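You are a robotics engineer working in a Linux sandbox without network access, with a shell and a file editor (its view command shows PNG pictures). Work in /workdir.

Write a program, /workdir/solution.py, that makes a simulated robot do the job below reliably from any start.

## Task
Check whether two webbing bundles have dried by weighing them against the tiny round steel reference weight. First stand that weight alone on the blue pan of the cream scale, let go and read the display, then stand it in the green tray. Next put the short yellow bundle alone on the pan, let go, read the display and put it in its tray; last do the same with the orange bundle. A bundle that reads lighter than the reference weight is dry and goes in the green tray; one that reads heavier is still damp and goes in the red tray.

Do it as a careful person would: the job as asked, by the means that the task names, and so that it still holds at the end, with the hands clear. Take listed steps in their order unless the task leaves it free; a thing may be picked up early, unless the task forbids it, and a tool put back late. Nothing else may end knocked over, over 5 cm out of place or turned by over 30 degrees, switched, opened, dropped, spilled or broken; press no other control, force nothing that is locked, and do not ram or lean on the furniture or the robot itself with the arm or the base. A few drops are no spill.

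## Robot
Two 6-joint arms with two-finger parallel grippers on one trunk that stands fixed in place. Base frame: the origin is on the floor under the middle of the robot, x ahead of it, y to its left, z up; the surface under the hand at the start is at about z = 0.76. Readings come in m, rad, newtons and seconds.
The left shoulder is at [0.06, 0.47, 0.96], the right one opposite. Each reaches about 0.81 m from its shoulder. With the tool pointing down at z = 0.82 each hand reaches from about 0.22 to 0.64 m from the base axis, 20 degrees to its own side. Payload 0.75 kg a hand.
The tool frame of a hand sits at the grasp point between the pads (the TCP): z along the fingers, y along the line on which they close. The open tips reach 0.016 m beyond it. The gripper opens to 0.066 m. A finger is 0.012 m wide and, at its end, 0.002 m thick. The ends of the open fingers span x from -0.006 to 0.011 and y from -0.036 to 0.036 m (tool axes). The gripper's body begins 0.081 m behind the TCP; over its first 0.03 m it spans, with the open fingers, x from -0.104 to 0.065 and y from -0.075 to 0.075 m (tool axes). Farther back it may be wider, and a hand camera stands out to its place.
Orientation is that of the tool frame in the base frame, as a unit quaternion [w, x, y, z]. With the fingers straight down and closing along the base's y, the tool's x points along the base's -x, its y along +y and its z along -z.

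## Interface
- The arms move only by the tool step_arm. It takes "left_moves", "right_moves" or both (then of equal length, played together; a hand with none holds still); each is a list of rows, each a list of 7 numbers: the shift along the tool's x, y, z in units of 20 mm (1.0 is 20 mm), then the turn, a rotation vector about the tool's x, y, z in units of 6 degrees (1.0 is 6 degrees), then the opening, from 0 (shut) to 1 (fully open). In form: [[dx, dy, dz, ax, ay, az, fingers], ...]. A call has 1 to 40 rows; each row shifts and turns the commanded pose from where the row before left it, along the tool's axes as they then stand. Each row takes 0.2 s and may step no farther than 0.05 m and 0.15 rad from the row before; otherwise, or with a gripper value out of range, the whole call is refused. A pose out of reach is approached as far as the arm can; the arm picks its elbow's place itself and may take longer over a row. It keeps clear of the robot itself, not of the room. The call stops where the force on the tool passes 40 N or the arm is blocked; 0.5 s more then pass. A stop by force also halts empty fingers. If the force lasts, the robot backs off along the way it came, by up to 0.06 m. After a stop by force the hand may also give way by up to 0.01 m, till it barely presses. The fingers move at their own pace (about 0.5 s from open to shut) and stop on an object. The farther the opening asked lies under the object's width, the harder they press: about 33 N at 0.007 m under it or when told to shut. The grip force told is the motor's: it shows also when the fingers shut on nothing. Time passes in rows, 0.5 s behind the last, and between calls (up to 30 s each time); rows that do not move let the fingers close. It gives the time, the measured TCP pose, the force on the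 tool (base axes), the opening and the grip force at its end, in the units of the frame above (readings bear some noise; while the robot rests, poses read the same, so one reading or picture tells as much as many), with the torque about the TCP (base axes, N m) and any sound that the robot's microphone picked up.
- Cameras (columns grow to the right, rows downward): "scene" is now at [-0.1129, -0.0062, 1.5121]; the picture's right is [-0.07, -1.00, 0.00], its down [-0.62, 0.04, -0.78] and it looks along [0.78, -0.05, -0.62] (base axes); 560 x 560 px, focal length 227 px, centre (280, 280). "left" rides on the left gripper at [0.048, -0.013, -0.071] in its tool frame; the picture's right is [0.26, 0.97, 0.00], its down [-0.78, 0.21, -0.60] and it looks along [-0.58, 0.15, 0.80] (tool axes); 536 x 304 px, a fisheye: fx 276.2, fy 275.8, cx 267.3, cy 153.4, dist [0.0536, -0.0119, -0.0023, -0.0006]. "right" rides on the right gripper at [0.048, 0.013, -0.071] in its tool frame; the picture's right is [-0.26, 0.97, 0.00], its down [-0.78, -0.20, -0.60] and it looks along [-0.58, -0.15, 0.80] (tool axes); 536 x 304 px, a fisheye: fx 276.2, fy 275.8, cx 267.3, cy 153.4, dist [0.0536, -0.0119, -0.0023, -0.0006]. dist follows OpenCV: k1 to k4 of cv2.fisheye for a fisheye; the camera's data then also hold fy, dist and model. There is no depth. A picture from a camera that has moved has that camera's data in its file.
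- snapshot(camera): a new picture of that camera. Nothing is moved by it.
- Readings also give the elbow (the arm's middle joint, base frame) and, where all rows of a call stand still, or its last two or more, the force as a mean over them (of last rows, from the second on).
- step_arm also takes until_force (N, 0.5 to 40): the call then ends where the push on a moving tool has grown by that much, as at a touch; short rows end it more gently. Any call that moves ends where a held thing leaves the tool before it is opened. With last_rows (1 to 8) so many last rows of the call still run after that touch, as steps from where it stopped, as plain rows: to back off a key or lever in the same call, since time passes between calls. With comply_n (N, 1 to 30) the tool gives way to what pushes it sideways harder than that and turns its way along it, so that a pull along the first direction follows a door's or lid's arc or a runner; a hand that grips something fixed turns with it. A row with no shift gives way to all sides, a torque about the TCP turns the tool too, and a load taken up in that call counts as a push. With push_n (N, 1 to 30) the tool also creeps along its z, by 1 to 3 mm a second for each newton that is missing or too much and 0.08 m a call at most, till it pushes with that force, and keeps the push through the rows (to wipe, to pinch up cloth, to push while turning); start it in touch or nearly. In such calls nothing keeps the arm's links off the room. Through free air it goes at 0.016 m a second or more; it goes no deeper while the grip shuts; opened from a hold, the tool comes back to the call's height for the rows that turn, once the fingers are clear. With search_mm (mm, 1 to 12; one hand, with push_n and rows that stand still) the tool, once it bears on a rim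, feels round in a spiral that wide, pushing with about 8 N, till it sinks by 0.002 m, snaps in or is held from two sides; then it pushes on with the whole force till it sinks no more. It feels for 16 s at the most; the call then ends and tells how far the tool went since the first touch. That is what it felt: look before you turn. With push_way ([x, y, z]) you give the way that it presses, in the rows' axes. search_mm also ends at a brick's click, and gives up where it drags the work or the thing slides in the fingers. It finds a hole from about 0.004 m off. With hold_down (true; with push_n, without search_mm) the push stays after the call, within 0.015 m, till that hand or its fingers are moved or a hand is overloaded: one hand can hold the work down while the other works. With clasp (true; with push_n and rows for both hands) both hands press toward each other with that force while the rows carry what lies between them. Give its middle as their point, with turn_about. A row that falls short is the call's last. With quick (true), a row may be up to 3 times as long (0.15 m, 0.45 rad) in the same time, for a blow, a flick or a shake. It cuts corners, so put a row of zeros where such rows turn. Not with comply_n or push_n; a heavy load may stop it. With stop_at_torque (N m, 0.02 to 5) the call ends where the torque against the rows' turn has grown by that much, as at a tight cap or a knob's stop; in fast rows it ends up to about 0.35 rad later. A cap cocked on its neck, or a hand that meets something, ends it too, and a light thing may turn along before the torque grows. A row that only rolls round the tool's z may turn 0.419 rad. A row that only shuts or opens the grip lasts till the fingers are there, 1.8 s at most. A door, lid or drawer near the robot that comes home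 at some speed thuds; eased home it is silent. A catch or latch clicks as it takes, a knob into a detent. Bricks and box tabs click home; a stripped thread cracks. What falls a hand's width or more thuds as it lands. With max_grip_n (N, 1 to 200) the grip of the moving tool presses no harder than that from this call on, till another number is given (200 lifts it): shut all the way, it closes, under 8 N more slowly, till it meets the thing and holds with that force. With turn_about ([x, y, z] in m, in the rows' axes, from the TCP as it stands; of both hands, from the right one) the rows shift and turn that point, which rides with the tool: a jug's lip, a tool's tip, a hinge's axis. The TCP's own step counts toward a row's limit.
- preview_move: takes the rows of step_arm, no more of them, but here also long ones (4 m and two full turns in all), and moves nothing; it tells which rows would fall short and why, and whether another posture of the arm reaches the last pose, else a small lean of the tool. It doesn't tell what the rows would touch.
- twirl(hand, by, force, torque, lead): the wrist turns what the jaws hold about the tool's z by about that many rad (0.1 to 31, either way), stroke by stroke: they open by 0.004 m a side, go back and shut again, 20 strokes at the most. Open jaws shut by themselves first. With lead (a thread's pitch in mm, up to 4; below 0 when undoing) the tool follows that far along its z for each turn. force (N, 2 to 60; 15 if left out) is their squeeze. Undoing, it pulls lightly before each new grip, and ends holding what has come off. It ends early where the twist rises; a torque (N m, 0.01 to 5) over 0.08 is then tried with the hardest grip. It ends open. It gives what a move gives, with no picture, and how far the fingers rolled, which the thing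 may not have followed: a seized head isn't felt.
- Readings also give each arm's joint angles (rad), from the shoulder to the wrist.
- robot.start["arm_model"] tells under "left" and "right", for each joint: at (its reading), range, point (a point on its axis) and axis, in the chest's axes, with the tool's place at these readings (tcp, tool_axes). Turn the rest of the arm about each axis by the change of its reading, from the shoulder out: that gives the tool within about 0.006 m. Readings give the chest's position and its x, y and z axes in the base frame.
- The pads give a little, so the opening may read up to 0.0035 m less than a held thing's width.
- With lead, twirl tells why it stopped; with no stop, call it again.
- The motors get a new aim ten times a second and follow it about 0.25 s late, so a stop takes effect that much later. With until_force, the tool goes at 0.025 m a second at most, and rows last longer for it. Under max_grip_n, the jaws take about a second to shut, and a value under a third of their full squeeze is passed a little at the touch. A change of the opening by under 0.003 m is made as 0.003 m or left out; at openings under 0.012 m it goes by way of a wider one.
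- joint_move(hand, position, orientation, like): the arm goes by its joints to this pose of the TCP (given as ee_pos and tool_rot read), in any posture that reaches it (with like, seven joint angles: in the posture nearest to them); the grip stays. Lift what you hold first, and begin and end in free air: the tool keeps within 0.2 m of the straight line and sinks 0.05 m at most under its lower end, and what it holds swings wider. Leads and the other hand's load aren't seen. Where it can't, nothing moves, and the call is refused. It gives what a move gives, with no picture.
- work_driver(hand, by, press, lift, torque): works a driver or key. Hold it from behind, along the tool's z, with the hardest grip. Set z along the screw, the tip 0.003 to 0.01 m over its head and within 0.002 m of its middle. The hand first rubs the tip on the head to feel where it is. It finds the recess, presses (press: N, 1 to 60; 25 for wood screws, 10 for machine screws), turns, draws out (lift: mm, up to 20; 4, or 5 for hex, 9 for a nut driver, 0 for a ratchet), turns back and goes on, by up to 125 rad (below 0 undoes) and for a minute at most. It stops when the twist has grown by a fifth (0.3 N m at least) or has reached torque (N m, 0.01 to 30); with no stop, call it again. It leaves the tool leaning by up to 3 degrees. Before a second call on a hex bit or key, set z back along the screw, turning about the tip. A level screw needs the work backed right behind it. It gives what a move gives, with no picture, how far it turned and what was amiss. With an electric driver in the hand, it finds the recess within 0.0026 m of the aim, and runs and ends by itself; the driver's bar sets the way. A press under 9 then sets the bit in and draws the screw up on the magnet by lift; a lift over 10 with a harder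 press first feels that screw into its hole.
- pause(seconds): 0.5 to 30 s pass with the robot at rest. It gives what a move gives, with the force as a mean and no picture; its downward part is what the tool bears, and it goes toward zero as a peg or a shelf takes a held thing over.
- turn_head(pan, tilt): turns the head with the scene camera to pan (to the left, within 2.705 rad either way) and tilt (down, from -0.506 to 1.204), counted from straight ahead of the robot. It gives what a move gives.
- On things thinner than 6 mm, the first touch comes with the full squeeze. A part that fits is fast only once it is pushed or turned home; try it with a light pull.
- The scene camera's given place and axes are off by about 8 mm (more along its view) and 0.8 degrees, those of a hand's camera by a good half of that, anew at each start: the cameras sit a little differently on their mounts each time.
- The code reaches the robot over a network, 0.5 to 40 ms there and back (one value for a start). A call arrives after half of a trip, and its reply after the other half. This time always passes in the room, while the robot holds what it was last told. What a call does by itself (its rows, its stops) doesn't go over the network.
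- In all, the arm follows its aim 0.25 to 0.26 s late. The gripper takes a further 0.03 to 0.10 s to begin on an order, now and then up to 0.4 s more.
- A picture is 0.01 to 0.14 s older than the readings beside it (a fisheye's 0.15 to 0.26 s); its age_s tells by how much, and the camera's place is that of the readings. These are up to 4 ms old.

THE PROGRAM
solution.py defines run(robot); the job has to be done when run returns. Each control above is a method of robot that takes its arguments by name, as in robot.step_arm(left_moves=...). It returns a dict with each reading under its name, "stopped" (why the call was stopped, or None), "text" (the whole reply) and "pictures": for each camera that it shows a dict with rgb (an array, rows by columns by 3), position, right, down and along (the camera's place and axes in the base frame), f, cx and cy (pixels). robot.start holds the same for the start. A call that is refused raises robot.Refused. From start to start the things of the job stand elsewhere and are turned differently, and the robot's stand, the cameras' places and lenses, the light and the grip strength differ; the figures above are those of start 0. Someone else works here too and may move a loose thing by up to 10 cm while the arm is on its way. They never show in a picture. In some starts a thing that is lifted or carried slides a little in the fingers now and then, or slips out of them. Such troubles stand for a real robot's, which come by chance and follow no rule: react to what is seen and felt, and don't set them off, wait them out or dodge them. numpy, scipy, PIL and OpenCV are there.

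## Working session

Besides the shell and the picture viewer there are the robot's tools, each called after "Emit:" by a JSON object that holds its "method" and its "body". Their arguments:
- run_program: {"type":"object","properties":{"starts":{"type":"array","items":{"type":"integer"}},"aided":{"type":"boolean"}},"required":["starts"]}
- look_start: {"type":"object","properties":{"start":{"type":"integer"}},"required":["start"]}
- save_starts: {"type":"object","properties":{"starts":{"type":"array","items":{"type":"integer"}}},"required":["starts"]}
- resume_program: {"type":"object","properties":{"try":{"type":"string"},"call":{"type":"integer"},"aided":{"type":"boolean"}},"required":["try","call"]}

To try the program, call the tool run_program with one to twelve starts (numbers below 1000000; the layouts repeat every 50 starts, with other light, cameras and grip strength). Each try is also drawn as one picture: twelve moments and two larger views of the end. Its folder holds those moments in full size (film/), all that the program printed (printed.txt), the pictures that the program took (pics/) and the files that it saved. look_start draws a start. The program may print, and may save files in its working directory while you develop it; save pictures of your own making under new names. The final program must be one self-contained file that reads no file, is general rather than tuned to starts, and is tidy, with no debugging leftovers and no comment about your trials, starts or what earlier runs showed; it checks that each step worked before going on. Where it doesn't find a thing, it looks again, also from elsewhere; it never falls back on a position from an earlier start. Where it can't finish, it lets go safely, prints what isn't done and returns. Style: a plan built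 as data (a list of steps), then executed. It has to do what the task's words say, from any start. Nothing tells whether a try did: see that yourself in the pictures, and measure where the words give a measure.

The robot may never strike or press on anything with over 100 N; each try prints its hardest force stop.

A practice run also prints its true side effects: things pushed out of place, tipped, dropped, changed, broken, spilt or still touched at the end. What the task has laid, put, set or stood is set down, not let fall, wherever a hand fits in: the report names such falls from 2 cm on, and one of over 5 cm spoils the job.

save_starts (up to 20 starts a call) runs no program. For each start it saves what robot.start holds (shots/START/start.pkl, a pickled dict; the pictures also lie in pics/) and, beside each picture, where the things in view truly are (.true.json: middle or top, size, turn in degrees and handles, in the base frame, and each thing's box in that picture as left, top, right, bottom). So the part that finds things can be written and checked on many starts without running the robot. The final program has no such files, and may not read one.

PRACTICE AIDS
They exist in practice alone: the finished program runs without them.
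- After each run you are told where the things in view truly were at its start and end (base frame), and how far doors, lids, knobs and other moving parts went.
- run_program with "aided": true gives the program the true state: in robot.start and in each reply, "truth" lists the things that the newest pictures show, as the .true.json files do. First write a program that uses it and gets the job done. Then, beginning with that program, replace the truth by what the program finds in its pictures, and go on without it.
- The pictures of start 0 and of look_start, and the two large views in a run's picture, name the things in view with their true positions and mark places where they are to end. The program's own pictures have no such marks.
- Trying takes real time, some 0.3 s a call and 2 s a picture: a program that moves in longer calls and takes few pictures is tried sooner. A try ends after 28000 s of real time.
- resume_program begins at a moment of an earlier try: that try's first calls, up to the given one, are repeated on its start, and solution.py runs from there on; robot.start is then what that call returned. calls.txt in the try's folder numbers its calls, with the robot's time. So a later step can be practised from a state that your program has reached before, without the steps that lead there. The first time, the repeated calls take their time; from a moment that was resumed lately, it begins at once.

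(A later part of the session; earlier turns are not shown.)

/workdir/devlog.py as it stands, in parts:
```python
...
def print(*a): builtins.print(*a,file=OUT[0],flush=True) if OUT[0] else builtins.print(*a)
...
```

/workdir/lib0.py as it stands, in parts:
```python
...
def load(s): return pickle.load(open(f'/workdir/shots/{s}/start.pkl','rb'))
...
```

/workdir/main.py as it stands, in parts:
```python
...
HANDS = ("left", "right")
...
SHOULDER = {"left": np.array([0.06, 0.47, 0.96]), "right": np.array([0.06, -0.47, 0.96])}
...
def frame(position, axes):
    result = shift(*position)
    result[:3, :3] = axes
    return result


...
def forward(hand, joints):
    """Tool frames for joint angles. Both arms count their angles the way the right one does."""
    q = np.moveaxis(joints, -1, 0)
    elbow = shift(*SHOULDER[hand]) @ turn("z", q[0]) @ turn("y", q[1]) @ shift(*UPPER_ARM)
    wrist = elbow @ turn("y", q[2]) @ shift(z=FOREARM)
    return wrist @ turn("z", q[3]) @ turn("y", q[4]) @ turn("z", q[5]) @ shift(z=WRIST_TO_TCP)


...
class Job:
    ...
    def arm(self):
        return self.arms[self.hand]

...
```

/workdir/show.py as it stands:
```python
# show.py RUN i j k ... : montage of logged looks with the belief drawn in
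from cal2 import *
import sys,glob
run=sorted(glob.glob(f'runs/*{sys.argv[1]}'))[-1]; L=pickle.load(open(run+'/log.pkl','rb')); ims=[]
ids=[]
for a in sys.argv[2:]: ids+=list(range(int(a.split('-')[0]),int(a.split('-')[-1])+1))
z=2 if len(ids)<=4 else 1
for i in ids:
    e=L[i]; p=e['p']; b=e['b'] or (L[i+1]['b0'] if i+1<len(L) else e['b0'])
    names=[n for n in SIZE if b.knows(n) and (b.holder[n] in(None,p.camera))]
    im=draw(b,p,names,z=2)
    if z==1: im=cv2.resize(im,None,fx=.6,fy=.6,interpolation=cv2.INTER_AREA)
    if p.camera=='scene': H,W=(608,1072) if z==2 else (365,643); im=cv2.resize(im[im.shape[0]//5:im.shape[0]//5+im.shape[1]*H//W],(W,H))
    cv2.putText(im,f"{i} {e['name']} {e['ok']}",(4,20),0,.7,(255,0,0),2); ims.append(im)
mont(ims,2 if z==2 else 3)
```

```bash
cd /workdir && cut -c1-200 runs/021_start14/dev.txt | head -60
```

```text
 #6 l trav [0.419 0.384 0.949] h-15 t10 r0 err [-1.5 1.2 3.8] rot [-0.1 -0.2 -0.3] F[-9.6 3.5 -1.6] op66.0
 #8 l trav [0.27 0.42 1.08] h-0 t0 r0 err [0.3 0.1 1.1] rot [-0.1 -0.5 0.4] F[4.1 -2.6 -2.7] op66.0
 #9 r trav [ 0.349 -0.284  0.946] h30 t10 r0 err [-0.2 -1.4 4.3] rot [0.1 -0.5 0.1] F[-2.2 -3.2 1.7] op66.0
 survey {'orange': '[353.8 427.5]', 'green': '[456.1 -247.7]', 'red': '[530.4 374.2]', 'scale': '[533.8 87.4]'} [('[265.0 -1105.8]', '[760.0 -705.8]'), ('[569.6 -767.4]', '[759.4 -105.7]')]
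 #11 r trav [ 0.27 -0.42  1.08] h-0 t0 r0 err [0.2 0.7 -1.2] rot [-0.1 0.2 -0.1] F[0.5 1.8 -3.9] op66.0
 #15 l trav [0.259 0.182 0.937] h-60 t10 r0 err [-1.3 1.3 2.9] rot [-0.2 -0.4 -0.2] F[-1.9 2.3 0.2] op66.0
 #16   look4 weight FAIL change [-2.4 9.3 -1.6] [0.6 0.0 -0.6] true-err [-490.0 97.0 -752.0] z0.772 TILT90/0 [(0.004, 0.27), ('side', 0.14, 0.12)] 0.9s
 #17 l trav [0.27 0.42 1.08] h-0 t0 r0 err [-0.4 -0.4 -0.8] rot [0.1 -0.3 0.2] F[1.1 -1.4 -3.4] op66.0
 #21 l trav [0.239 0.235 0.937] h-45 t10 r0 err [0.8 -0.2 3.3] rot [0.0 -0.6 -0.2] F[3.4 -5.1 3.5] op66.0
 #22   look6 weight FAIL change [-9.5 1.7 5.9] [0.2 0.7 0.6] true-err [-490.0 97.0 -752.0] z0.772 TILT90/0 [('o', 0.016, 0.77, True), (0.004, 0.31), ('side', 0.07, 0.43)] 1.1s
 #23 l trav [0.246 0.186 0.937] h-45 t10 r0 err [0.3 1.9 1.0] rot [0.0 -0.4 0.3] F[-4.4 10.6 -4.7] op66.0
 #24   look7 weight FAIL change [-4.6 -1.7 1.7] [-0.2 0.2 -0.4] true-err [-490.0 97.0 -752.0] z0.772 TILT90/0 [(0.004, 0.22), ('side', 0.14, 0.23)] 0.9s
 #25 l trav [0.366 0.186 1.041] h-45 t10 r0 err [-1.2 -0.5 2.8] rot [0.1 -0.3 0.1] F[-1.3 0.7 -0.3] op66.0
 #26   look8 weight FAIL change [1.9 -1.9 0.4] [-0.2 -0.2 -0.3] true-err [-490.0 97.0 -752.0] z0.772 TILT90/0 [(0.004, 0.19), ('side', 0.2, 0.05)] 0.5s
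 #27 l trav [0.27 0.42 1.08] h-0 t0 r0 err [1.4 -0.7 -0.0] rot [0.2 -0.5 0.1] F[7.9 -2.9 5.5] op66.0
 #28 r trav [ 0.249 -0.109  0.935] h45 t10 r0 err [-0.1 -0.7 4.4] rot [-0.1 -0.5 0.0] F[-0.9 -1.9 1.6] op66.0
 #29   look9 weight FAIL change [6.9 18.2 1.4] [0.9 -0.3 -0.0] true-err [-490.0 97.0 -752.0] z0.772 TILT90/0 [(0.004, 0.26), ('side', 0.09, 0.05)] 0.8s
 #30 r trav [ 0.27 -0.42  1.08] h-0 t0 r0 err [0.5 0.6 -1.7] rot [0.3 -0.2 -0.1] F[4.1 1.7 -2.1] op66.0
 #31 l trav [0.277 0.3   0.937] h-30 t10 r0 err [2.7 1.7 4.5] rot [-0.0 -0.4 -0.1] F[4.1 -2.1 4.7] op66.0
 #32   look10 weight FAIL change [1.1 8.7 -3.5] [0.3 -0.1 0.1] true-err [-490.0 97.0 -752.0] z0.772 TILT90/0 [('o', 0.016, 0.77, True), (0.004, 0.33), ('side', 0.22, 0.01)] 1.2s
 #33 l trav [0.27 0.42 1.08] h-0 t0 r0 err [-1.1 -0.3 -0.6] rot [0.1 -0.2 -0.1] F[-0.2 -0.5 -5.4] op66.0
 #34 r trav [ 0.369 -0.11   1.039] h45 t10 r0 err [-1.0 -2.4 5.7] rot [0.1 -0.6 0.4] F[-9.0 -13.0 -7.9] op66.0
 #35   look11 weight FAIL change [0.6 -13.7 -5.1] [-0.8 0.1 -0.4] true-err [-490.0 97.0 -752.0] z0.772 TILT90/0 [(0.004, 0.16), ('side', 0.18, 0.07)] 0.4s
 #36 r trav [ 0.312 -0.14   0.954] h45 t0 r0 err [0.6 -0.8 1.3] rot [0.1 -0.1 0.1] F[8.3 9.7 2.8] op66.0
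 #37   look12 weight FAIL change [-1.6 4.9 0.7] [0.3 -0.0 0.3] true-err [-490.0 97.0 -752.0] z0.772 TILT90/0 [(0.004, 0.27), ('side', 0.12, 0.16)] 0.8s
 #38 r trav [ 0.27 -0.42  1.08] h-0 t0 r0 err [1.1 1.4 -0.3] rot [-0.0 -0.3 -0.1] F[9.2 4.6 4.2] op66.0
 #39 l trav [0.258 0.302 0.955] h-30 t0 r0 err [1.8 -0.6 4.1] rot [0.2 -0.9 -0.2] F[3.2 -2.9 4.4] op66.0
 #40   look13 weight FAIL change [1.8 2.1 -1.7] [0.1 -0.2 -0.1] true-err [-490.0 97.0 -752.0] z0.772 TILT90/0 [('o', 0.016, 0.79, True), (0.004, 0.27), ('side', 0.15, 0.31)] 1.0s
 #41 l trav [0.381 0.308 0.959] h-45 t0 r0 err [-1.4 0.3 3.2] rot [-0.3 -0.6 0.1] F[-11.6 4.9 -5.1] op66.0
 #42   look14 weight FAIL change [5.5 2.5 -6.3] [0.2 -0.3 -0.0] true-err [-490.0 97.0 -752.0] z0.772 TILT90/0 [(0.004, 0.26), ('side', 0.16, 0.32)] 0.8s
 #43 l trav [0.27 0.42 1.08] h-0 t0 r0 err [0.8 -0.0 0.6] rot [-0.1 -0.5 0.1] F[1.8 -1.1 -1.9] op66.0
 #44 r trav [ 0.382 -0.14   0.954] h45 t0 r0 err [-0.6 -2.7 6.0] rot [-0.2 -0.6 0.3] F[-10.0 -11.5 -2.9] op66.0
 #45   look15 weight FAIL change [1.7 -6.1 -1.8] [-0.3 -0.1 -0.1] true-err [-490.0 97.0 -752.0] z0.772 TILT90/0 [(0.004, 0.22), ('side', 0.15, 0.07)] 0.9s
 #46 r trav [ 0.27 -0.42  1.08] h-0 t0 r0 err [2.2 -0.4 0.7] rot [0.2 -0.1 -0.1] F[6.9 3.6 2.4] op66.0
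 #47 l trav [0.378 0.302 0.959] h-30 t0 r0 err [-1.5 0.7 5.9] rot [0.0 -0.4 -0.3] F[-11.0 6.5 -3.1] op66.0
 #48   look16 weight FAIL change [1.1 -0.7 0.7] [-0.1 -0.1 -0.0] true-err [-490.0 97.0 -752.0] z0.772 TILT90/0 [(0.004, 0.25), ('side', 0.17, 0.01)] 0.9s
 #49 l trav [0.473 0.157 1.041] h-30 t10 r0 err [-2.7 1.4 5.6] rot [0.0 -0.5 0.0] F[-5.3 4.2 -2.5] op66.0
 #50   look17 weight FAIL change [-0.0 -0.0 0.0] [-0.0 0.0 0.0] true-err [-490.0 97.0 -752.0] z0.772 TILT90/0 [(0.004, 0.17), ('side', 0.2, 0.1)] 0.5s
 #51 l trav [0.451 0.308 0.959] h-45 t0 r0 err [1.2 -2.8 0.8] rot [-0.2 -0.2 0.1] F[8.1 -3.6 1.2] op66.0
 #52   look18 weight FAIL change [1.5 -0.3 0.3] [-0.1 -0.1 -0.1] true-err [-490.0 97.0 -752.0] z0.772 TILT90/0 [(0.004, 0.19), ('side', 0.16, 0.05)] 0.8s
 #53 l trav [0.27 0.42 1.08] h-0 t0 r0 err [2.4 -0.7 -0.2] rot [0.3 -0.5 0.4] F[9.3 -3.6 6.0] op66.0
 #54 r trav [ 0.452 -0.141  0.954] h45 t0 r0 err [-1.4 -0.2 8.8] rot [-0.0 -1.1 0.2] F[-15.0 -14.1 -4.6] op66.0
 #55   look19 weight FAIL change [1.5 -3.0 -0.5] [-0.2 -0.0 -0.2] true-err [-490.0 97.0 -752.0] z0.772 TILT90/0 [(0.004, 0.18), ('side', 0.21, 0.28)] 0.8s
 #56 r trav [ 0.443 -0.056  1.016] h15 t20 r0 err [-0.5 -1.0 -0.7] rot [-0.2 0.4 0.2] F[-5.3 -7.8 -5.3] op66.0
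 #57   look20 weight FAIL change [0.0 -0.0 0.0] [0.0 -0.0 0.0] true-err [-490.0 97.0 -752.0] z0.772 TILT90/0 [(0.004, 0.24), ('side', 0.18, 0.2)] 0.6s
 #58 r trav [ 0.234 -0.241  0.939] h30 t10 r0 err [0.4 -0.1 -1.2] rot [-0.0 0.1 0.2] F[5.7 9.7 0.0] op66.0
 #59   look21 weight FAIL change [-9.1 11.2 6.0] [0.5 0.5 0.1] true-err [-490.0 97.0 -752.0] z0.772 TILT90/0 [(0.004, 0.27), ('side', 0.15, 0.14)] 0.8s
 #60 r trav [ 0.27 -0.42  1.08] h-0 t0 r0 err [-0.3 -0.3 -1.2] rot [0.2 0.1 -0.1] F[1.9 2.0 -4.2] op66.0
 #61 l trav [0.495 0.278 0.959] h-15 t0 r0 err [-0.4 1.5 7.4] rot [-0.0 -0.8 -0.0] F[-14.5 8.4 -4.1] op66.0
 #62   look22 weight FAIL change [2.5 -3.2 -0.4] [-0.1 -0.1 0.1] true-err [-490.0 97.0 -752.0] z0.772 TILT90/0 [(0.004, 0.27), ('side', 0.15, 0.1)] 0.9s
 #63 l trav [0.27 0.42 1.08] h-0 t0 r0 err [1.8 -1.0 0.5] rot [0.1 -0.2 0.2] F[10.6 -3.7 5.6] op66.0
 #64 r trav [ 0.354 -0.241  0.939] h30 t10 r0 err [-2.0 -0.7 4.5] rot [0.1 -0.4 -0.1] F[0.1 -0.4 2.2] op66.0
 #65   look23 weight FAIL change [0.0 -8.2 -2.8] [-0.3 -0.2 0.1] true-err [-490.0 97.0 -752.0] z0.772 TILT90/0 [(0.004, 0.23), ('side', 0.13, 0.08)] 0.8s
 #66 r trav [ 0.27 -0.42  1.08] h-0 t0 r0 err [-0.1 0.3 1.2] rot [-0.1 -0.1 -0.3] F[3.9 3.4 0.0] op66.0
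 #67 l trav [0.255 0.438 0.955] h-15 t0 r0 err [2.3 1.5 2.3] rot [-0.1 -0.7 -0.2] F[5.2 -0.7 5.6] op66.0
 #68   look24 weight FAIL change [-10.8 9.9 3.7] [0.5 0.7 -0.2] true-err [-490.0 97.0 -752.0] z0.772 TILT90/0 [('o', 0.016, 0.84, True), (0.004, 0.3), ('side', 0.21, 0.08)] 0.9s
 #69 l trav [0.379 0.413 0.959] h-0 t0 r0 err [-1.3 0.7 2.2] rot [0.0 -0.3 -0.2] F[-9.2 3.4 -2.5] op66.0
 #70   look25 weight FAIL change [5.6 1.0 -5.9] [0.1 -0.3 -0.2] true-err [-490.0 97.0 -752.0] z0.772 TILT90/0 [('o', 0.016, 0.95, True), (0.004, 0.22), ('side', 0.12, 0.03)] 0.9s
 #71 l trav [0.499 0.413 0.959] h-0 t0 r0 err [-1.4 -0.8 6.6] rot [0.2 -0.7 -0.1] F[-6.4 0.4 -0.7] op66.0
 #72   look26 weight FAIL change [6.2 -3.2 -0.8] [-0.2 -0.3 0.0] true-err [-490.0 97.0 -752.0] z0.772 TILT90/0 [(0.004, 0.27), ('side', 0.18, 0.28)] 0.7s
```

```bash
cd /workdir && python show.py 021_start14 12 15 19 20
```

```text
(no output)
```

View /workdir/v/m.png

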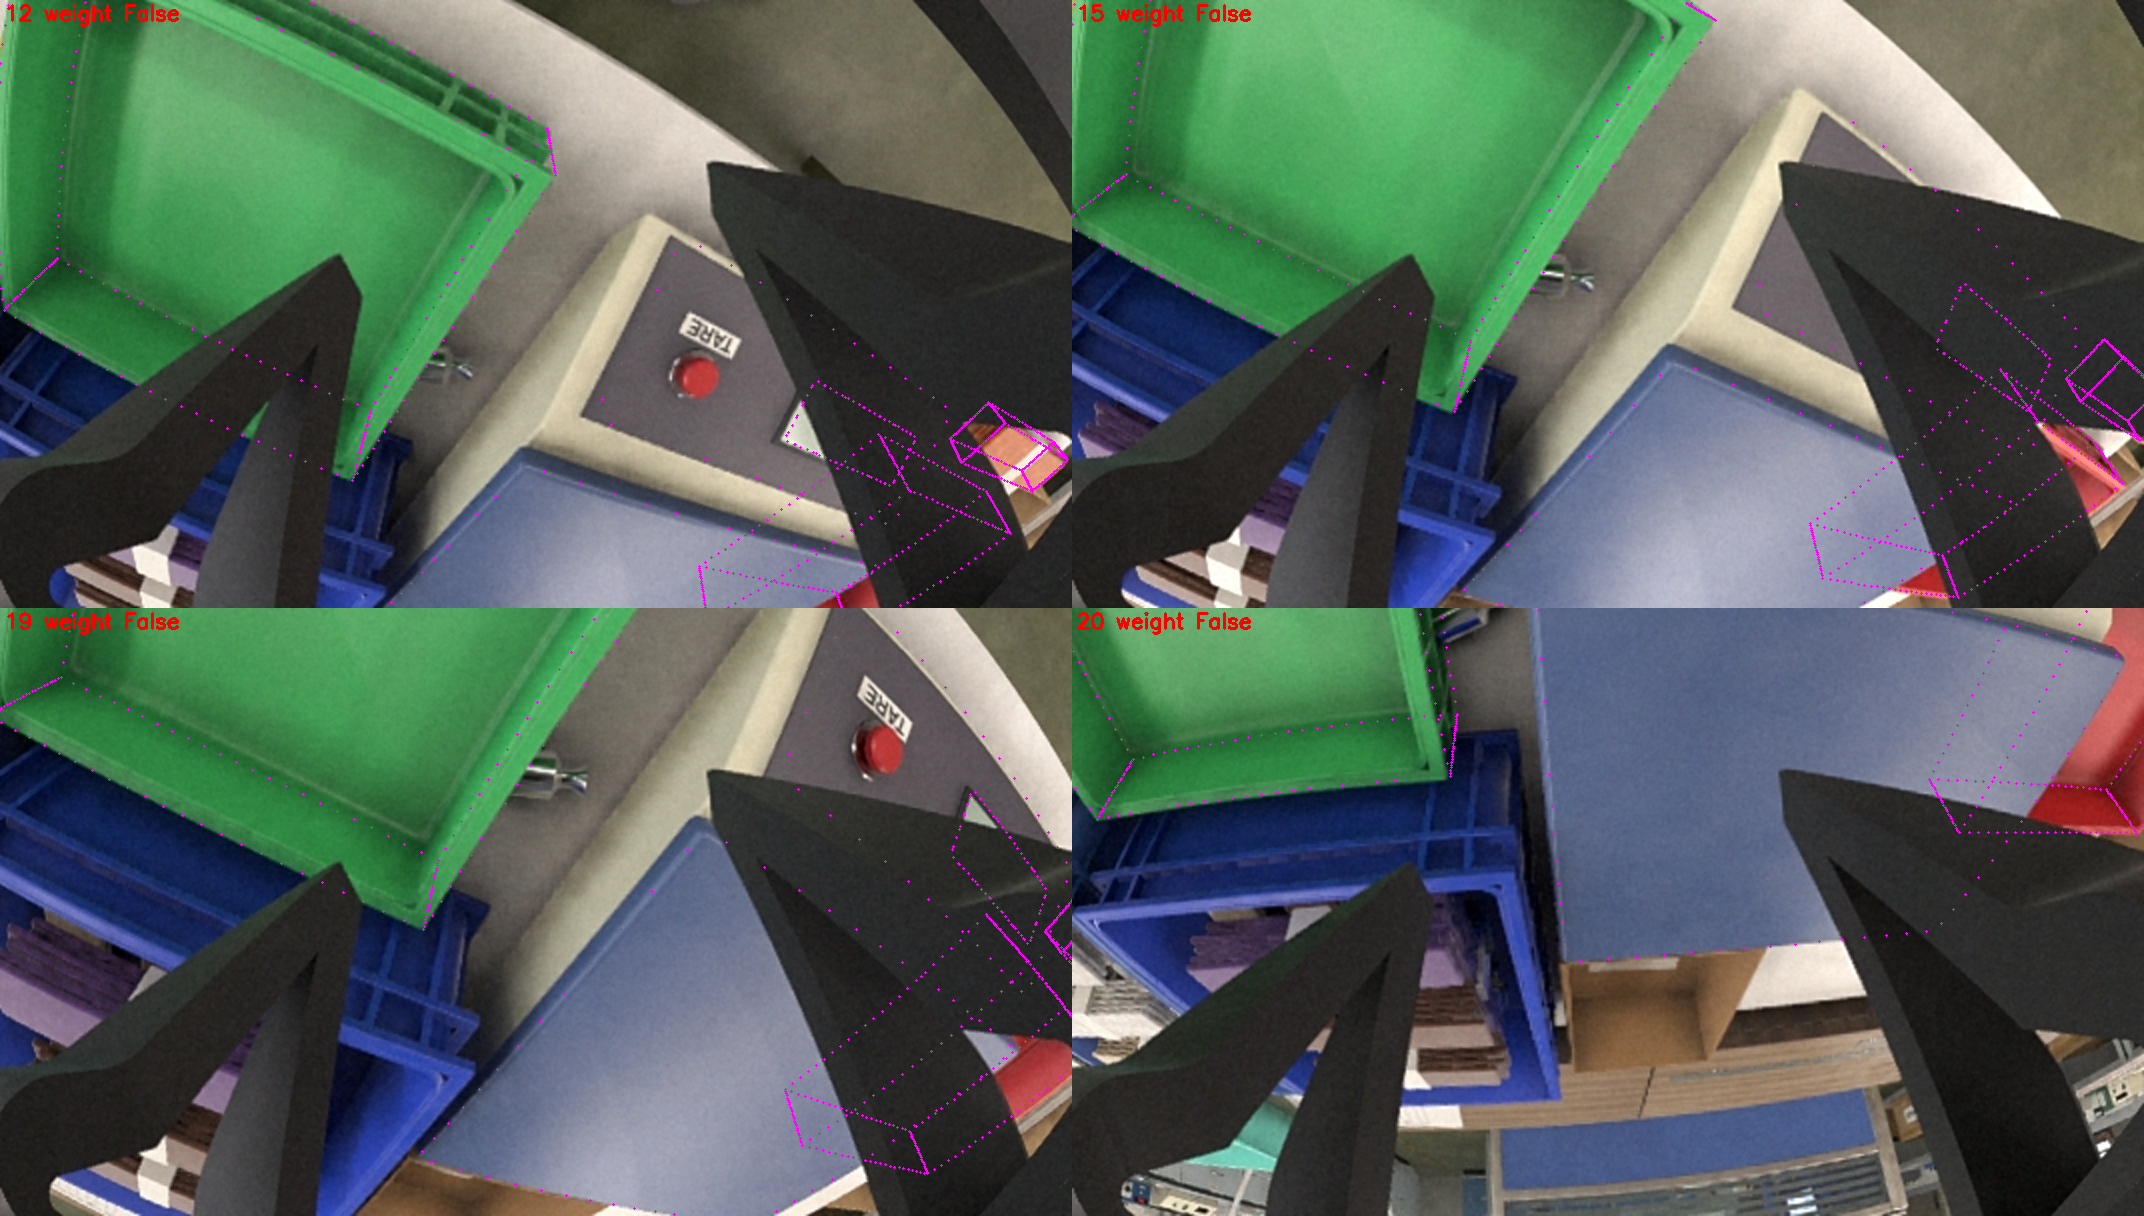

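```bash
cd /workdir && sed -n 84,92p runs/012_start27/calls.txt; for r in 018_start1 018_start2 018_start3; do grep DROPPED runs/$r/printed.txt; done; sed -n 36,44p runs/018_start1/calls.txt; echo; sed -n 36,44p runs/018_start2/calls.txt; grep -l "slipped" runs/*/printed.txt | tr '\n' ' '
```

```text
84 133.0 s step_arm
85 135.3 s step_arm
86 135.3 s snapshot
87 137.4 s step_arm
88 139.9 s step_arm
89 140.7 s joint_move
90 143.1 s step_arm
91 145.2 s step_arm
92 145.3 s snapshot
DROPPED #42 weight to scale at 0.62: ([0.52, -0.368, 0.776], 19.0, 90)
DROPPED #42 weight to scale at 0.63: ([0.536, -0.298, 0.776], 34.0, 90)
DROPPED #42 weight to scale at 0.28: ([0.357, -0.526, 0.772], -128.0, 90)
DROPPED #111 weight to green at 0.81: ([0.48, -0.134, 0.78], -75.0, 0)
36 56.4 s snapshot
37 61.7 s step_arm
38 63.0 s step_arm
39 65.3 s step_arm
40 66.1 s joint_move
41 68.1 s pause
42 68.1 s snapshot
43 72.5 s step_arm
44 74.6 s step_arm

36 57.2 s snapshot
37 62.5 s step_arm
38 63.9 s step_arm
39 66.2 s step_arm
40 67.0 s joint_move
41 69.0 s pause
42 69.0 s snapshot
43 73.9 s step_arm
44 76.0 s step_arm
runs/009_start14/printed.txt runs/009_start27/printed.txt runs/009_start4/printed.txt runs/011_start14/printed.txt runs/012_start14/printed.txt runs/012_start27/printed.txt 
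```

Emit:
{"method": "resume_program", "body": {"try": "runs/012_start27", "call": 88, "aided": true}}

```text
start 27: the program ran to its end; ended at 541 s after 179 calls; force stops 3, the hardest at 40 N; side effects: none; picture: runs/022_start27/film.png
truly, at the start (base frame, m): check weight middle [0.312, -0.402, 0.78], turned 177.0 degrees; counting scale pan top [0.58, 0.042, 0.864], turned -90.0 degrees; green pass tray top [0.45, -0.28, 0.764], turned 90.0 degrees; webbing bundle middle [0.475, -0.455, 0.772], turned 170.0 degrees; webbing bundle middle [0.32, 0.379, 0.775], turned -85.0 degrees; red reject tray top [0.52, 0.33, 0.764], turned 90.0 degrees; counting scale tare button middle [0.383, -0.048, 0.829], slid to -0.0 (shut 0.0, open 0.004); counting scale middle [0.525, 0.042, 0.812], turned -90.0 degrees; reject tray middle [0.52, 0.33, 0.79], turned 90.0 degrees; pass tray middle [0.45, -0.28, 0.79], turned 90.0 degrees
truly, at the end (base frame, m): check weight middle [0.545, 0.0, 0.884], turned 12.0 degrees; counting scale pan top [0.58, 0.042, 0.864], turned -90.0 degrees; green pass tray top [0.45, -0.28, 0.764], turned 90.0 degrees; webbing bundle middle [0.475, -0.455, 0.772], turned 170.0 degrees; webbing bundle middle [0.32, 0.379, 0.775], turned -85.0 degrees; red reject tray top [0.52, 0.33, 0.764], turned 90.0 degrees; pass tray middle [0.45, -0.28, 0.79], turned 90.0 degrees; reject tray middle [0.52, 0.33, 0.79], turned 90.0 degrees
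truly, parts that move: counting scale tare button slides from 0 (shut) to 4 (open) mm: -0 at the start, -0 to -0 on the way, -0 at the end
setback: weight is not seen where it was
setback: weight is not seen where it was
setback: weight is not seen where it was
setback: weight is not seen where it was
setback: weight has slipped out of the fingers
setback: weight is not seen where it was
setback: the right arm stopped: stopped in row 11 (right hand): the force on the tool passed its limit at 40 N (the readings are from after the stop); the commanded pose is now the measured one
setback: the right arm stopped: stopped in row 8 (right hand): the force on the tool passed its limit at 40 N (the readings are from after the stop); the commanded pose is now the measured one
setback: the right arm stopped: stopped in row 5 (right hand): the force on the tool passed its limit at 40 N (the readings are from after the stop); the commanded pose is now the measured one
Stopped: the right arm stopped: stopped in row 5 (right hand): the force on the tool passed its limit at 40 N (the readings are from after the stop); the commanded pose is now the measured one. Not done: put weight scale; read weight; put weight green; put yellow scale; read yellow; sort yellow; put orange scale; read orange; sort orange; finish
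calls 177 pictures 50 time 541.1
```

```bash
cd /workdir && cut -c1-190 runs/022_start27/dev.txt | grep -v "^ survey" | sed -n 4,150p | sed 's/change \[[^]]*\] \[[^]]*\]//'
```

```text
 #11 r trav [ 0.27 -0.42  1.08] h-0 t0 r0 err [0.5 -0.2 -2.4] rot [0.1 0.3 0.1] F[1.3 2.1 -5.2] op65.9
 #15 r trav [ 0.444 -0.605  0.952] h-15 t0 r0 err [-1.2 1.0 4.1] rot [0.0 -0.5 -0.1] F[-2.5 1.5 0.0] op65.9
 #16   look4 weight FAIL  true-err [-457.0 50.0 -856.0] z0.876 TILT90/0 [('y', 0.016, 0.78, True), (0.004, 0.15), ('side', 0.12, 0.0)] 0.8s
 #17 r trav [ 0.27 -0.42  1.08] h-0 t0 r0 err [1.8 0.2 1.0] rot [-0.1 -0.3 -0.1] F[9.2 1.2 5.7] op65.9
 #21 l trav [0.238 0.233 0.933] h-45 t10 r0 err [2.1 0.1 3.4] rot [0.1 -0.4 0.1] F[1.0 0.8 4.1] op65.9
 #22   look6 weight FAIL  true-err [-457.0 50.0 -856.0] z0.876 TILT90/0 [('o', 0.016, 0.88, True), (0.004, 0.21), ('side', 0.13, 0.02)] 1.0s
 #23 l trav [0.27 0.42 1.08] h-0 t0 r0 err [0.3 0.4 -2.0] rot [-0.0 -0.1 0.3] F[-1.3 -1.0 -5.3] op65.9
 #24 r trav [ 0.377 -0.602  0.933] h-30 t10 r0 err [1.4 1.3 4.8] rot [-0.2 -0.7 -0.2] F[0.4 1.0 2.3] op65.9
 #25   look7 weight FAIL  true-err [-457.0 50.0 -856.0] z0.876 TILT90/0 [(0.004, 0.15), ('side', 0.06, 0.04)] 0.7s
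 #26 r trav [ 0.351 -0.499  0.933] h-0 t10 r0 err [1.7 -0.4 0.9] rot [-0.1 0.0 0.2] F[12.3 -2.4 0.0] op65.9
 #27   look8 weight FAIL  true-err [-457.0 50.0 -856.0] z0.876 TILT90/0 [('y', 0.016, 0.81, True), (0.004, 0.2), ('side', 0.15, 0.15)] 1.0s
 #28 r trav [ 0.282 -0.616  0.952] h-30 t0 r0 err [-0.1 1.4 -0.4] rot [0.1 0.1 -0.3] F[0.6 0.8 -5.0] op65.9
 #29   look9 weight FAIL  true-err [-457.0 50.0 -856.0] z0.876 TILT90/0 [('y', 0.016, 0.8, True), (0.004, 0.21), ('side', 0.1, 0.13)] 0.8s
 #30 r trav [ 0.259 -0.499  0.952] h-0 t0 r0 err [2.0 -0.4 1.4] rot [-0.0 -0.0 0.2] F[11.2 -2.9 3.7] op65.9
 #31   look10 weight FAIL  true-err [-457.0 50.0 -856.0] z0.876 TILT90/0 [('y', 0.016, 0.79, True), (0.004, 0.23), ('side', 0.07, 0.03)] 0.9s
 #32 r trav [ 0.349 -0.37   0.937] h15 t10 r0 err [-1.1 -1.2 2.4] rot [0.1 -0.2 -0.0] F[-4.9 -2.9 -0.7] op65.9
 #33   look11 weight FAIL  true-err [-457.0 50.0 -856.0] z0.876 TILT90/0 [('y', 0.016, 0.78, True), (0.004, 0.22), ('side', 0.15, 0.06)] 0.9s
 #34 r trav [ 0.229 -0.37   0.937] h15 t10 r0 err [2.1 1.7 1.6] rot [0.1 -0.2 0.3] F[11.9 4.5 0.9] op65.9
 #35   look12 weight FAIL  true-err [-457.0 50.0 -856.0] z0.876 TILT90/0 [(0.004, 0.26), ('side', 0.06, 0.06)] 0.7s
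 #36 r trav [ 0.356 -0.241  0.937] h30 t10 r0 err [-0.1 -1.9 3.9] rot [-0.2 -0.4 0.1] F[-9.6 -7.1 -3.6] op65.9
 #37   look13 weight FAIL  true-err [-457.0 50.0 -856.0] z0.876 TILT90/0 [('y', 0.016, 0.57, True), (0.004, 0.18), ('side', 0.13, 0.06)] 1.0s
 #38 r trav [ 0.236 -0.241  0.937] h30 t10 r0 err [1.6 1.9 1.1] rot [0.1 -0.1 -0.1] F[6.1 8.6 1.7] op65.9
 #39   look14 weight FAIL  true-err [-457.0 50.0 -856.0] z0.876 TILT90/0 [(0.004, 0.23), ('side', 0.23, 0.27)] 0.7s
 #40 r trav [ 0.431 -0.135  0.952] h15 t0 r0 err [-0.2 0.1 6.5] rot [-0.4 -0.7 -0.1] F[-8.3 -8.6 -3.5] op65.9
 #41   look15 weight FAIL  true-err [-457.0 50.0 -856.0] z0.876 TILT90/0 [(0.004, 0.15), ('side', 0.15, 0.04)] 1.0s
 #42 r trav [ 0.361 -0.134  0.952] h15 t0 r0 err [2.0 -0.0 -1.1] rot [0.1 0.3 -0.0] F[12.0 12.7 1.0] op65.9
 #43   look16 weight ok  true-err [4.1 -0.2 0.0] z0.876 TILT90/90 [('side', 0.41, 1.26)] 1.1s
 #44 r trav [ 0.433 -0.074  0.96 ] h45 t10 r0 err [-0.0 -1.6 5.4] rot [0.1 -0.5 0.3] F[-11.5 -12.1 -5.5] op65.9
 #45   look17 weight ok  true-err [3.1 -0.6 0.0] z0.876 TILT90/89 [('side', 0.44, 0.82)] 0.4s
 #47   look18 weight ok  true-err [2.5 -0.9 0.0] z0.876 TILT90/90 [('side', 0.44, 0.8)] 0.4s
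 grip weight left [ 0.461 -0.051  0.885] h-22 t41 r-0 op52 gap14 off9 C0.8 ('scale', (), False)
 #48 r trav [ 0.27 -0.42  1.08] h-0 t0 r0 err [1.2 2.1 1.4] rot [-0.2 -0.2 -0.0] F[7.8 3.8 4.5] op65.9
 #49 l trav [ 0.4   -0.041  0.943] h-15 t30 r0 err [1.5 -0.2 8.4] rot [0.3 -0.2 -0.3] F[-1.0 0.1 1.1] op65.9
 #50   look19 weight ok  true-err [21.2 -5.0 0.0] z0.876 TILT90/89 [('side', 0.45, 1.29)] 0.4s
 #52   look20 weight ok  true-err [20.6 -5.3 0.0] z0.876 TILT90/89 [('side', 0.47, 1.33)] 0.3s
 grip weight right [ 0.47  -0.052  0.885] h-26 t31 r-0 op52 gap14 off9 C7.3 ('bench', ('left', 'right'), True)
 #53 l trav [0.27 0.42 1.08] h-0 t0 r0 err [2.7 0.1 2.6] rot [0.2 -0.2 -0.1] F[8.4 -3.4 4.1] op65.9
 #54 r trav [ 0.424 -0.029  0.959] h-26 t31 r-0 err [-0.1 -1.8 6.5] rot [-0.6 0.2 0.4] F[-7.8 -13.3 -3.0] op65.9
 #56   look21 weight ok  true-err [2.9 -1.9 0.0] z0.876 TILT90/90 [('side', 0.43, 1.13)] 0.4s
>> setback: weight is not seen where it was
 #57 r move [ 0.424 -0.032  1.007] h-25 t30 r-0 err [-3.5 -4.6 0.5] rot [0.0 0.2 -0.1] F[-2.1 -2.8 -9.4] op52.0
 grip weight left [ 0.46  -0.052  0.884] h-24 t46 r0 op52 gap14 off8 C1.1 ('scale', (), False)
 #59 r trav [ 0.27 -0.42  1.08] h-0 t0 r0 err [2.0 0.7 1.0] rot [-0.1 -0.3 -0.1] F[9.6 2.6 4.6] op52.0
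 #60 l trav [ 0.4   -0.042  0.943] h-15 t30 r0 err [0.1 1.2 6.6] rot [0.1 0.2 -0.3] F[-8.5 14.8 -3.5] op65.9
 #61   look22 weight ok  true-err [22.7 -3.7 -0.0] z0.876 TILT90/90 [('side', 0.47, 1.19)] 0.4s
 #63   look23 weight ok  true-err [22.1 -4.2 -0.0] z0.876 TILT90/90 [('side', 0.48, 1.21)] 0.4s
 grip weight right [ 0.479 -0.054  0.885] h63 t18 r0 op54 gap7 off9 C7.6 ('bench', ('left', 'right'), True)
 #64 l trav [0.27 0.42 1.08] h-0 t0 r0 err [2.3 0.8 1.8] rot [0.3 -0.3 -0.1] F[6.6 -3.1 3.1] op65.9
 #65 r trav [ 0.461 -0.09   0.959] h63 t18 r0 err [-0.7 -3.2 5.9] rot [0.3 -0.3 0.2] F[-3.5 -4.1 -0.4] op52.0
 #67   look24 weight ok  true-err [1.1 -2.5 -0.0] z0.876 TILT90/90 [('side', 0.39, 1.38)] 0.3s
>> setback: weight is not seen where it was
 #68 r move [ 0.46  -0.093  1.006] h63 t19 r-0 err [-0.7 -0.7 0.1] rot [-0.2 0.2 -0.4] F[-1.5 0.0 -10.5] op55.0
 grip weight left [ 0.459 -0.053  0.884] h-24 t46 r-0 op52 gap14 off8 C1.1 ('scale', (), False)
 #70 r trav [ 0.27 -0.42  1.08] h-0 t0 r0 err [1.2 0.5 -0.2] rot [0.0 -0.1 -0.1] F[6.2 1.5 0.8] op55.0
 #71 l trav [ 0.399 -0.043  0.943] h-15 t30 r0 err [0.1 1.4 8.7] rot [0.5 -0.0 -0.2] F[-3.5 7.3 0.1] op65.9
 #72   look25 weight ok  true-err [19.5 -4.0 -0.0] z0.876 TILT90/90 [('side', 0.49, 1.3)] 0.4s
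 #74   look26 weight ok  true-err [19.6 -3.9 -0.0] z0.876 TILT90/90 [('side', 0.49, 1.3)] 0.3s
 grip weight right [ 0.465 -0.048  0.883] h154 t-25 r0 op52 gap14 off7 C7.4 ('bench', ('left', 'right'), True)
 #75 l trav [0.27 0.42 1.08] h-0 t0 r0 err [1.5 -0.7 1.2] rot [0.1 -0.3 -0.2] F[6.0 -2.5 2.6] op65.9
 #76 r trav [ 0.488 -0.059  0.957] h154 t-25 r0 err [-3.8 -6.6 5.1] rot [0.5 -0.1 0.5] F[-17.4 -22.7 -7.4] op55.0
 #78   look27 weight ok  true-err [2.2 -2.4 0.0] z0.876 TILT90/89 [('side', 0.6, 1.83)] 0.4s
>> setback: weight is not seen where it was
 #79 r move [ 0.484 -0.066  1.002] h153 t-25 r-1 err [-8.0 -8.7 -3.8] rot [0.2 -0.2 0.0] F[16.6 21.3 2.2] op52.0
 grip weight left [ 0.46  -0.053  0.884] h-24 t46 r0 op52 gap14 off8 C1.1 ('scale', (), False)
 #81 r trav [ 0.27 -0.42  1.08] h-0 t0 r0 err [0.8 0.6 0.9] rot [-0.1 -0.4 -0.1] F[6.5 2.4 5.3] op52.0
 #82 l trav [ 0.4   -0.042  0.943] h-15 t30 r0 err [-0.1 2.2 8.3] rot [0.1 0.1 -0.3] F[-5.1 11.2 -0.9] op65.9
 #83   look28 weight ok  true-err [26.0 -4.4 0.0] z0.876 TILT90/89 [('side', 0.47, 1.12)] 0.5s
 #85   look29 weight ok  true-err [25.2 -4.0 0.0] z0.876 TILT90/89 [('side', 0.5, 1.37)] 0.4s
 grip weight left [ 0.473 -0.049  0.884] h-27 t46 r-0 op52 gap14 off8 C7.9 ('scale', ('left', 'right'), True)
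 #86 l trav [ 0.411 -0.017  0.958] h-27 t46 r-0 err [0.3 -0.7 -3.4] rot [-0.0 0.6 -0.2] F[5.3 -11.7 -1.4] op65.9
 #88   look30 weight FAIL  true-err [22.3 -3.8 0.0] z0.876 TILT90/89 [('side', 0.06, 0.27)] 0.4s
>> setback: weight is not seen where it was
 #89 l move [ 0.408 -0.019  0.994] h-26 t45 r-1 err [0.5 0.2 1.7] rot [-0.2 0.0 -0.1] F[0.7 -1.0 -8.4] op52.0
 grip weight right [ 0.477 -0.059  0.883] h-109 t-18 r0 op56 gap7 off7 C8.1 ('bench', ('left', 'right'), True)
 #91 l trav [0.27 0.42 1.08] h-0 t0 r0 err [1.7 0.1 0.5] rot [0.1 -0.5 -0.1] F[5.4 -3.1 1.7] op52.0
 #92 r trav [ 0.432 -0.038  0.952] h-15 t20 r0 err [0.6 -2.0 9.6] rot [-0.7 -0.1 0.4] F[-8.2 -13.6 -3.5] op52.0
 #94   look31 weight ok  true-err [2.2 -1.2 0.0] z0.876 TILT90/90 [('side', 0.5, 1.46)] 0.4s
 #96   look32 weight ok  true-err [1.7 -1.1 0.0] z0.876 TILT90/90 [('side', 0.51, 1.42)] 0.3s
 grip weight left [ 0.456 -0.05   0.881] h155 t-41 r-0 op52 gap14 off5 C1.2 ('scale', (), False)
 #97 r trav [ 0.27 -0.42  1.08] h-0 t0 r0 err [1.7 1.5 0.3] rot [-0.1 -0.3 0.2] F[9.9 4.5 7.5] op65.9
 #98 l trav [ 0.478 -0.06   0.955] h155 t-41 r-0 err [-0.3 0.5 6.5] rot [-0.2 0.2 -0.5] F[-5.5 6.8 -0.8] op52.0
 #99   look33 weight ok  true-err [1.4 1.8 0.0] z0.876 TILT90/89 [('side', 0.6, 1.59)] 0.5s
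 #100 l move [ 0.455 -0.047  0.925] h154 t-41 r0 err [-1.4 -0.3 0.2] rot [-0.1 -0.3 -0.1] F[14.9 -22.7 -1.6] op52.0
 #101   look34 weight ok  true-err [3.3 1.1 0.0] z0.876 TILT90/89 [('side', 0.53, 1.94)] 0.5s
 #102 l move [ 0.457 -0.047  0.91 ] h154 t-41 r0 err [-0.1 0.1 0.0] rot [0.2 0.2 0.3] F[1.2 -3.3 6.2] op52.0
 #103   look35 weight ok  true-err [3.0 0.2 0.0] z0.876 TILT90/90 [('side', 0.53, 1.35)] 0.5s
 #104 l move [ 0.457 -0.048  0.894] h154 t-41 r-0 err [-1.1 -1.0 -2.3] rot [-0.0 -0.1 -0.0] F[3.1 -5.1 5.1] op52.0
 #105 l move [ 0.457 -0.048  0.887] h154 t-41 r-0 err [-0.3 -0.1 -2.2] rot [-0.2 -0.1 -0.0] F[-6.7 10.3 1.5] op52.0
 #110 touch err 0.7 F[-7.6 12.0 -2.8]
 #112 l move [ 0.458 -0.052  0.91 ] h155 t-41 r1 err [-1.1 0.3 -3.0] rot [-0.1 -0.5 0.0] F[0.0 0.1 -9.8] op23.0
 #113   look36 weight FAIL  true-err [7.0 2.4 0.0] z0.903 TILT90/89  0.0s
   !! 114 stopped in row 29 (left hand): the held thing left the tool; the commanded pose is now the measured one []
 #114 let go [0.548 0.086 0.956] h-116 t33 r15 thing [0.551 0.087 0.935] tilt 20.9
 #114 l trav [0.569 0.117 0.94 ] h-90 t49 r0 err [-21.0 -30.4 16.1] rot [-0.4 12.1 22.3] F[0.1 0.7 0.2] op0.0
>> setback: weight has slipped out of the fingers
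 #115 l move [0.548 0.086 0.996] h-116 t33 r15 err [0.8 0.8 14.1] rot [-1.3 -0.1 0.9] F[-21.9 11.7 -6.9] op0.0
 grip weight left [0.545 0.084 0.889] h-43 t20 r0 op56 gap16 off0 C0.3 ('scale', (), False)
 #117 l trav [0.507 0.114 0.961] h-45 t20 r0 err [0.8 -1.0 0.0] rot [-0.1 -0.0 0.3] F[13.8 -9.8 3.5] op0.0
 #119   look37 weight ok  true-err [1.3 1.7 0.0] z0.876 TILT90/89 [(0.02, 0.19), ('side', 0.54, 0.8)] 0.9s
 #121   look38 weight ok  true-err [2.1 2.6 0.0] z0.876 TILT90/89 [('side', 0.56, 0.88)] 0.4s
 grip weight right [0.554 0.038 0.884] h71 t46 r0 op52 gap14 off8 C3.1 ('scale', (), False)
 #122 l trav [0.27 0.42 1.08] h-0 t0 r0 err [2.0 -1.0 1.2] rot [0.0 -0.7 0.1] F[5.1 -2.7 2.0] op65.9
 #123 r trav [ 0.531 -0.028  0.958] h71 t46 r0 err [1.4 -2.9 1.6] rot [0.1 -0.1 0.3] F[-9.0 -7.8 -0.6] op65.9
 #125   look39 weight FAIL  true-err [2.1 2.6 0.0] z0.876 TILT90/89 [('side', 0.2, 0.07)] 0.2s
>> setback: weight is not seen where it was
 #126 r move [ 0.533 -0.031  1.   ] h70 t46 r-0 err [0.3 -0.4 -4.2] rot [-0.3 0.3 0.3] F[-0.8 -0.2 -9.9] op52.0
 grip weight right [0.553 0.034 0.88 ] h-109 t-46 r-0 op52 gap14 off4 C3.6 ('scale', (), False)
 #128 r trav [0.499 0.01  0.943] h30 t30 r0 err [-0.8 -0.5 4.3] rot [-0.3 -0.2 -0.2] F[-12.7 -18.7 -6.2] op52.0
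 #130   look40 weight ok  true-err [3.2 3.3 0.0] z0.876 TILT90/89 [('side', 0.35, 0.54)] 0.3s
 #132   look41 weight ok  true-err [3.7 3.7 0.0] z0.876 TILT90/89 [('side', 0.33, 0.52)] 0.3s
 grip weight right [0.555 0.035 0.88 ] h-109 t-46 r-0 op52 gap14 off4 C4.0 ('scale', (), False)
 #133 r trav [0.563 0.059 0.954] h-109 t-46 r-0 err [-19.7 -16.9 -2.9] rot [-0.1 0.1 -0.6] F[-3.3 -2.6 -0.9] op65.9
 #135   look42 weight ok  true-err [3.6 3.8 0.0] z0.876 TILT90/89 [('side', 0.46, 1.64)] 0.3s
 #136 r move [0.554 0.035 0.924] h-109 t-46 r-0 err [-0.8 0.0 1.8] rot [-0.4 0.1 -0.2] F[4.7 4.8 6.2] op52.0
 #137   look43 weight ok  true-err [3.0 3.3 0.0] z0.876 TILT90/89 [('side', 0.44, 1.28)] 0.4s
 #138 r move [0.554 0.035 0.909] h-110 t-46 r-0 err [0.9 -0.6 0.7] rot [0.2 -0.1 0.1] F[3.1 3.0 5.5] op52.0
 #139   look44 weight ok  true-err [4.1 4.0 0.0] z0.876 TILT90/89 [('side', 0.38, 1.16)] 0.4s
 #140 r move [0.555 0.035 0.909] h-110 t-46 r-0 err [-0.3 0.3 -0.7] rot [-0.0 -0.3 0.2] F[6.2 5.8 -6.1] op52.0
 #141   look45 weight ok  true-err [4.7 4.7 0.0] z0.876 TILT90/89 [('side', 0.38, 1.15)] 0.3s
 #142 r move [0.555 0.036 0.893] h-110 t-46 r-0 err [0.2 0.9 -1.7] rot [0.1 -0.2 0.1] F[6.8 4.9 5.9] op52.0
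 #143 r move [0.555 0.036 0.886] h-110 t-46 r-0 err [2.3 -0.3 2.6] rot [0.1 0.5 0.2] F[22.8 19.4 -3.0] op52.0
 #149 touch err -0.1 F[12.8 11.3 -0.6]
 #151 r move [0.56  0.038 0.907] h-110 t-48 r0 err [-1.0 -1.2 -5.2] rot [0.1 -0.6 -0.3] F[-1.5 -0.7 -9.9] op23.2
 #152   look46 weight FAIL  true-err [0.7 6.5 -0.2] z0.901 TILT90/89  0.0s
   !! 153 stopped in row 11 (right hand): the force on the tool passed its limit at 40 N (the readings are from after the stop); the commanded pose is now the measured one []
 #153 r trav [0.547 0.003 0.939] h60 t42 r0 err [6.6 28.3 10.4] rot [-6.2 8.2 158.0] F[-26.4 -20.3 -4.2] op23.2
>> setback: the right arm stopped: stopped in row 11 (right hand): the force on the tool passed its limit at 40 N (the readings are from after the stop); the commanded pose is now the measur
   !! 154 stopped in row 8 (right hand): the force on the tool passed its limit at 40 N (the readings are from after the stop); the commanded pose is now the measured one []
 #154 r move [0.554 0.032 0.99 ] h-90 t-44 r11 err [-2.2 -4.2 -0.3] rot [-1.2 1.6 -0.4] F[-9.9 -8.9 -2.4] op23.2
>> setback: the right arm stopped: stopped in row 8 (right hand): the force on the tool passed its limit at 40 N (the readings are from after the stop); the commanded pose is now the measure
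 #156   look47 weight FAIL  true-err [0.4 6.4 0.3] z0.987 TILT90/89  0.0s
   !! 157 stopped in row 5 (right hand): the force on the tool passed its limit at 40 N (the readings are from after the stop); the commanded pose is now the measured one []
 #157 r trav [0.547 0.003 0.939] h60 t42 r0 err [3.1 22.9 43.7] rot [-7.8 6.2 150.6] F[1.6 1.5 1.7] op23.2
>> setback: the right arm stopped: stopped in row 5 (right hand): the force on the tool passed its limit at 40 N (the readings are from after the stop); the commanded pose is now the measure
 #158 r move [0.55  0.026 1.023] h-80 t-42 r17 err [-7.3 -6.9 13.5] rot [-1.3 0.9 -0.1] F[9.1 8.2 -5.6] op23.2
>> Stopped: the right arm stopped: stopped in row 5 (right hand): the force on the tool passed its limit at 40 N (the readings are from after the stop); the commanded pose is now the measure
 #160   look48 weight FAIL  true-err [0.2 6.1 0.3] z1.033 TILT90/88  0.0s
 #161 r trav [0.547 0.003 0.939] h60 t42 r0 err [-1.3 0.6 -4.0] rot [-0.2 0.2 0.1] F[13.6 11.9 -0.6] op23.2
 #162   look49 weight FAIL  true-err [5.6 3.4 0.1] z0.935  0.0s
 #163 r move [0.547 0.003 0.919] h60 t42 r0 err [-0.8 -0.4 -4.5] rot [-0.3 0.5 0.3] F[-0.5 1.0 4.8] op23.2
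 #174 touch err -0.9 F[2.2 3.1 -3.3]
 #174 let go [0.548 0.005 0.884] h60 t43 r-0 thing [0.552 0.004 0.864] tilt 0.9
 #176 r move [0.547 0.005 0.935] h60 t43 r0 err [-0.7 -0.3 1.6] rot [-0.0 -0.0 -0.4] F[-1.7 -1.0 -10.0] op52.0
 #177 r trav [ 0.27 -0.42  1.08] h-0 t0 r0 err [2.6 -0.2 0.8] rot [-0.3 -0.3 -0.0] F[11.0 2.2 4.9] op52.0
```

```bash
cd /workdir && cat > an5.py <<'P'
import pickle,glob,numpy as np
from main import *
R=[];F=[]
for f in sorted(glob.glob('runs/01[2-9]*/arm.pkl')+glob.glob('runs/02*/arm.pkl')):
    try: arm,moves=pickle.load(open(f,'rb'))
    except Exception as e: continue
    for n,k,o in moves:
        for h in HANDS:
            T=frame(o[h+'_ee_pos'],Rotation.from_quat(np.roll(o[h+'_tool_rot'],-1)).as_matrix())
            R.append(np.linalg.norm(T[:3,3]-.2*T[:3,2]-SHOULDER[h])); F.append(np.linalg.norm(o[h+'_contact_force']))
R,F=np.array(R),np.array(F)
for a in [.3,.45,.5,.53,.55,.56,.57,.575,.58,.585,.59,.595]:
    m=(R>=a)&(R<a+(.005 if a>=.57 else .01 if a>=.55 else .03))
    if m.any(): print(a,m.sum(),np.round(np.percentile(F[m],[50,90,99,100])))
for q in np.arange(.5,1.3,.1):
    T=forward('right',np.array([0,0,q,0,1,0.])); print(round(q,1),round(np.linalg.norm(T[:3,3]-.2*T[:3,2]-SHOULDER['right']),4),end=' | ')
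P
python an5.py; python show.py 022_start27 17 19 30 39
```

```text
0.3 313 [ 6. 12. 22. 40.]
0.45 378 [ 7. 15. 20. 31.]
0.5 162 [ 9. 18. 21. 22.]
0.53 702 [ 8. 18. 25. 27.]
0.55 372 [ 9. 18. 26. 27.]
0.56 655 [ 9. 21. 28. 33.]
0.57 276 [ 9. 23. 31. 34.]
0.575 173 [10. 29. 33. 34.]
0.58 141 [15. 30. 35. 36.]
0.585 68 [16. 32. 36. 39.]
0.59 14 [19. 26. 27. 27.]
0.5 0.599 | 0.6 0.5937 | 0.7 0.5869 | 0.8 0.5786 | 0.9 0.5689 | 1.0 0.5578 | 1.1 0.5453 | 1.2 0.5314 | 
```

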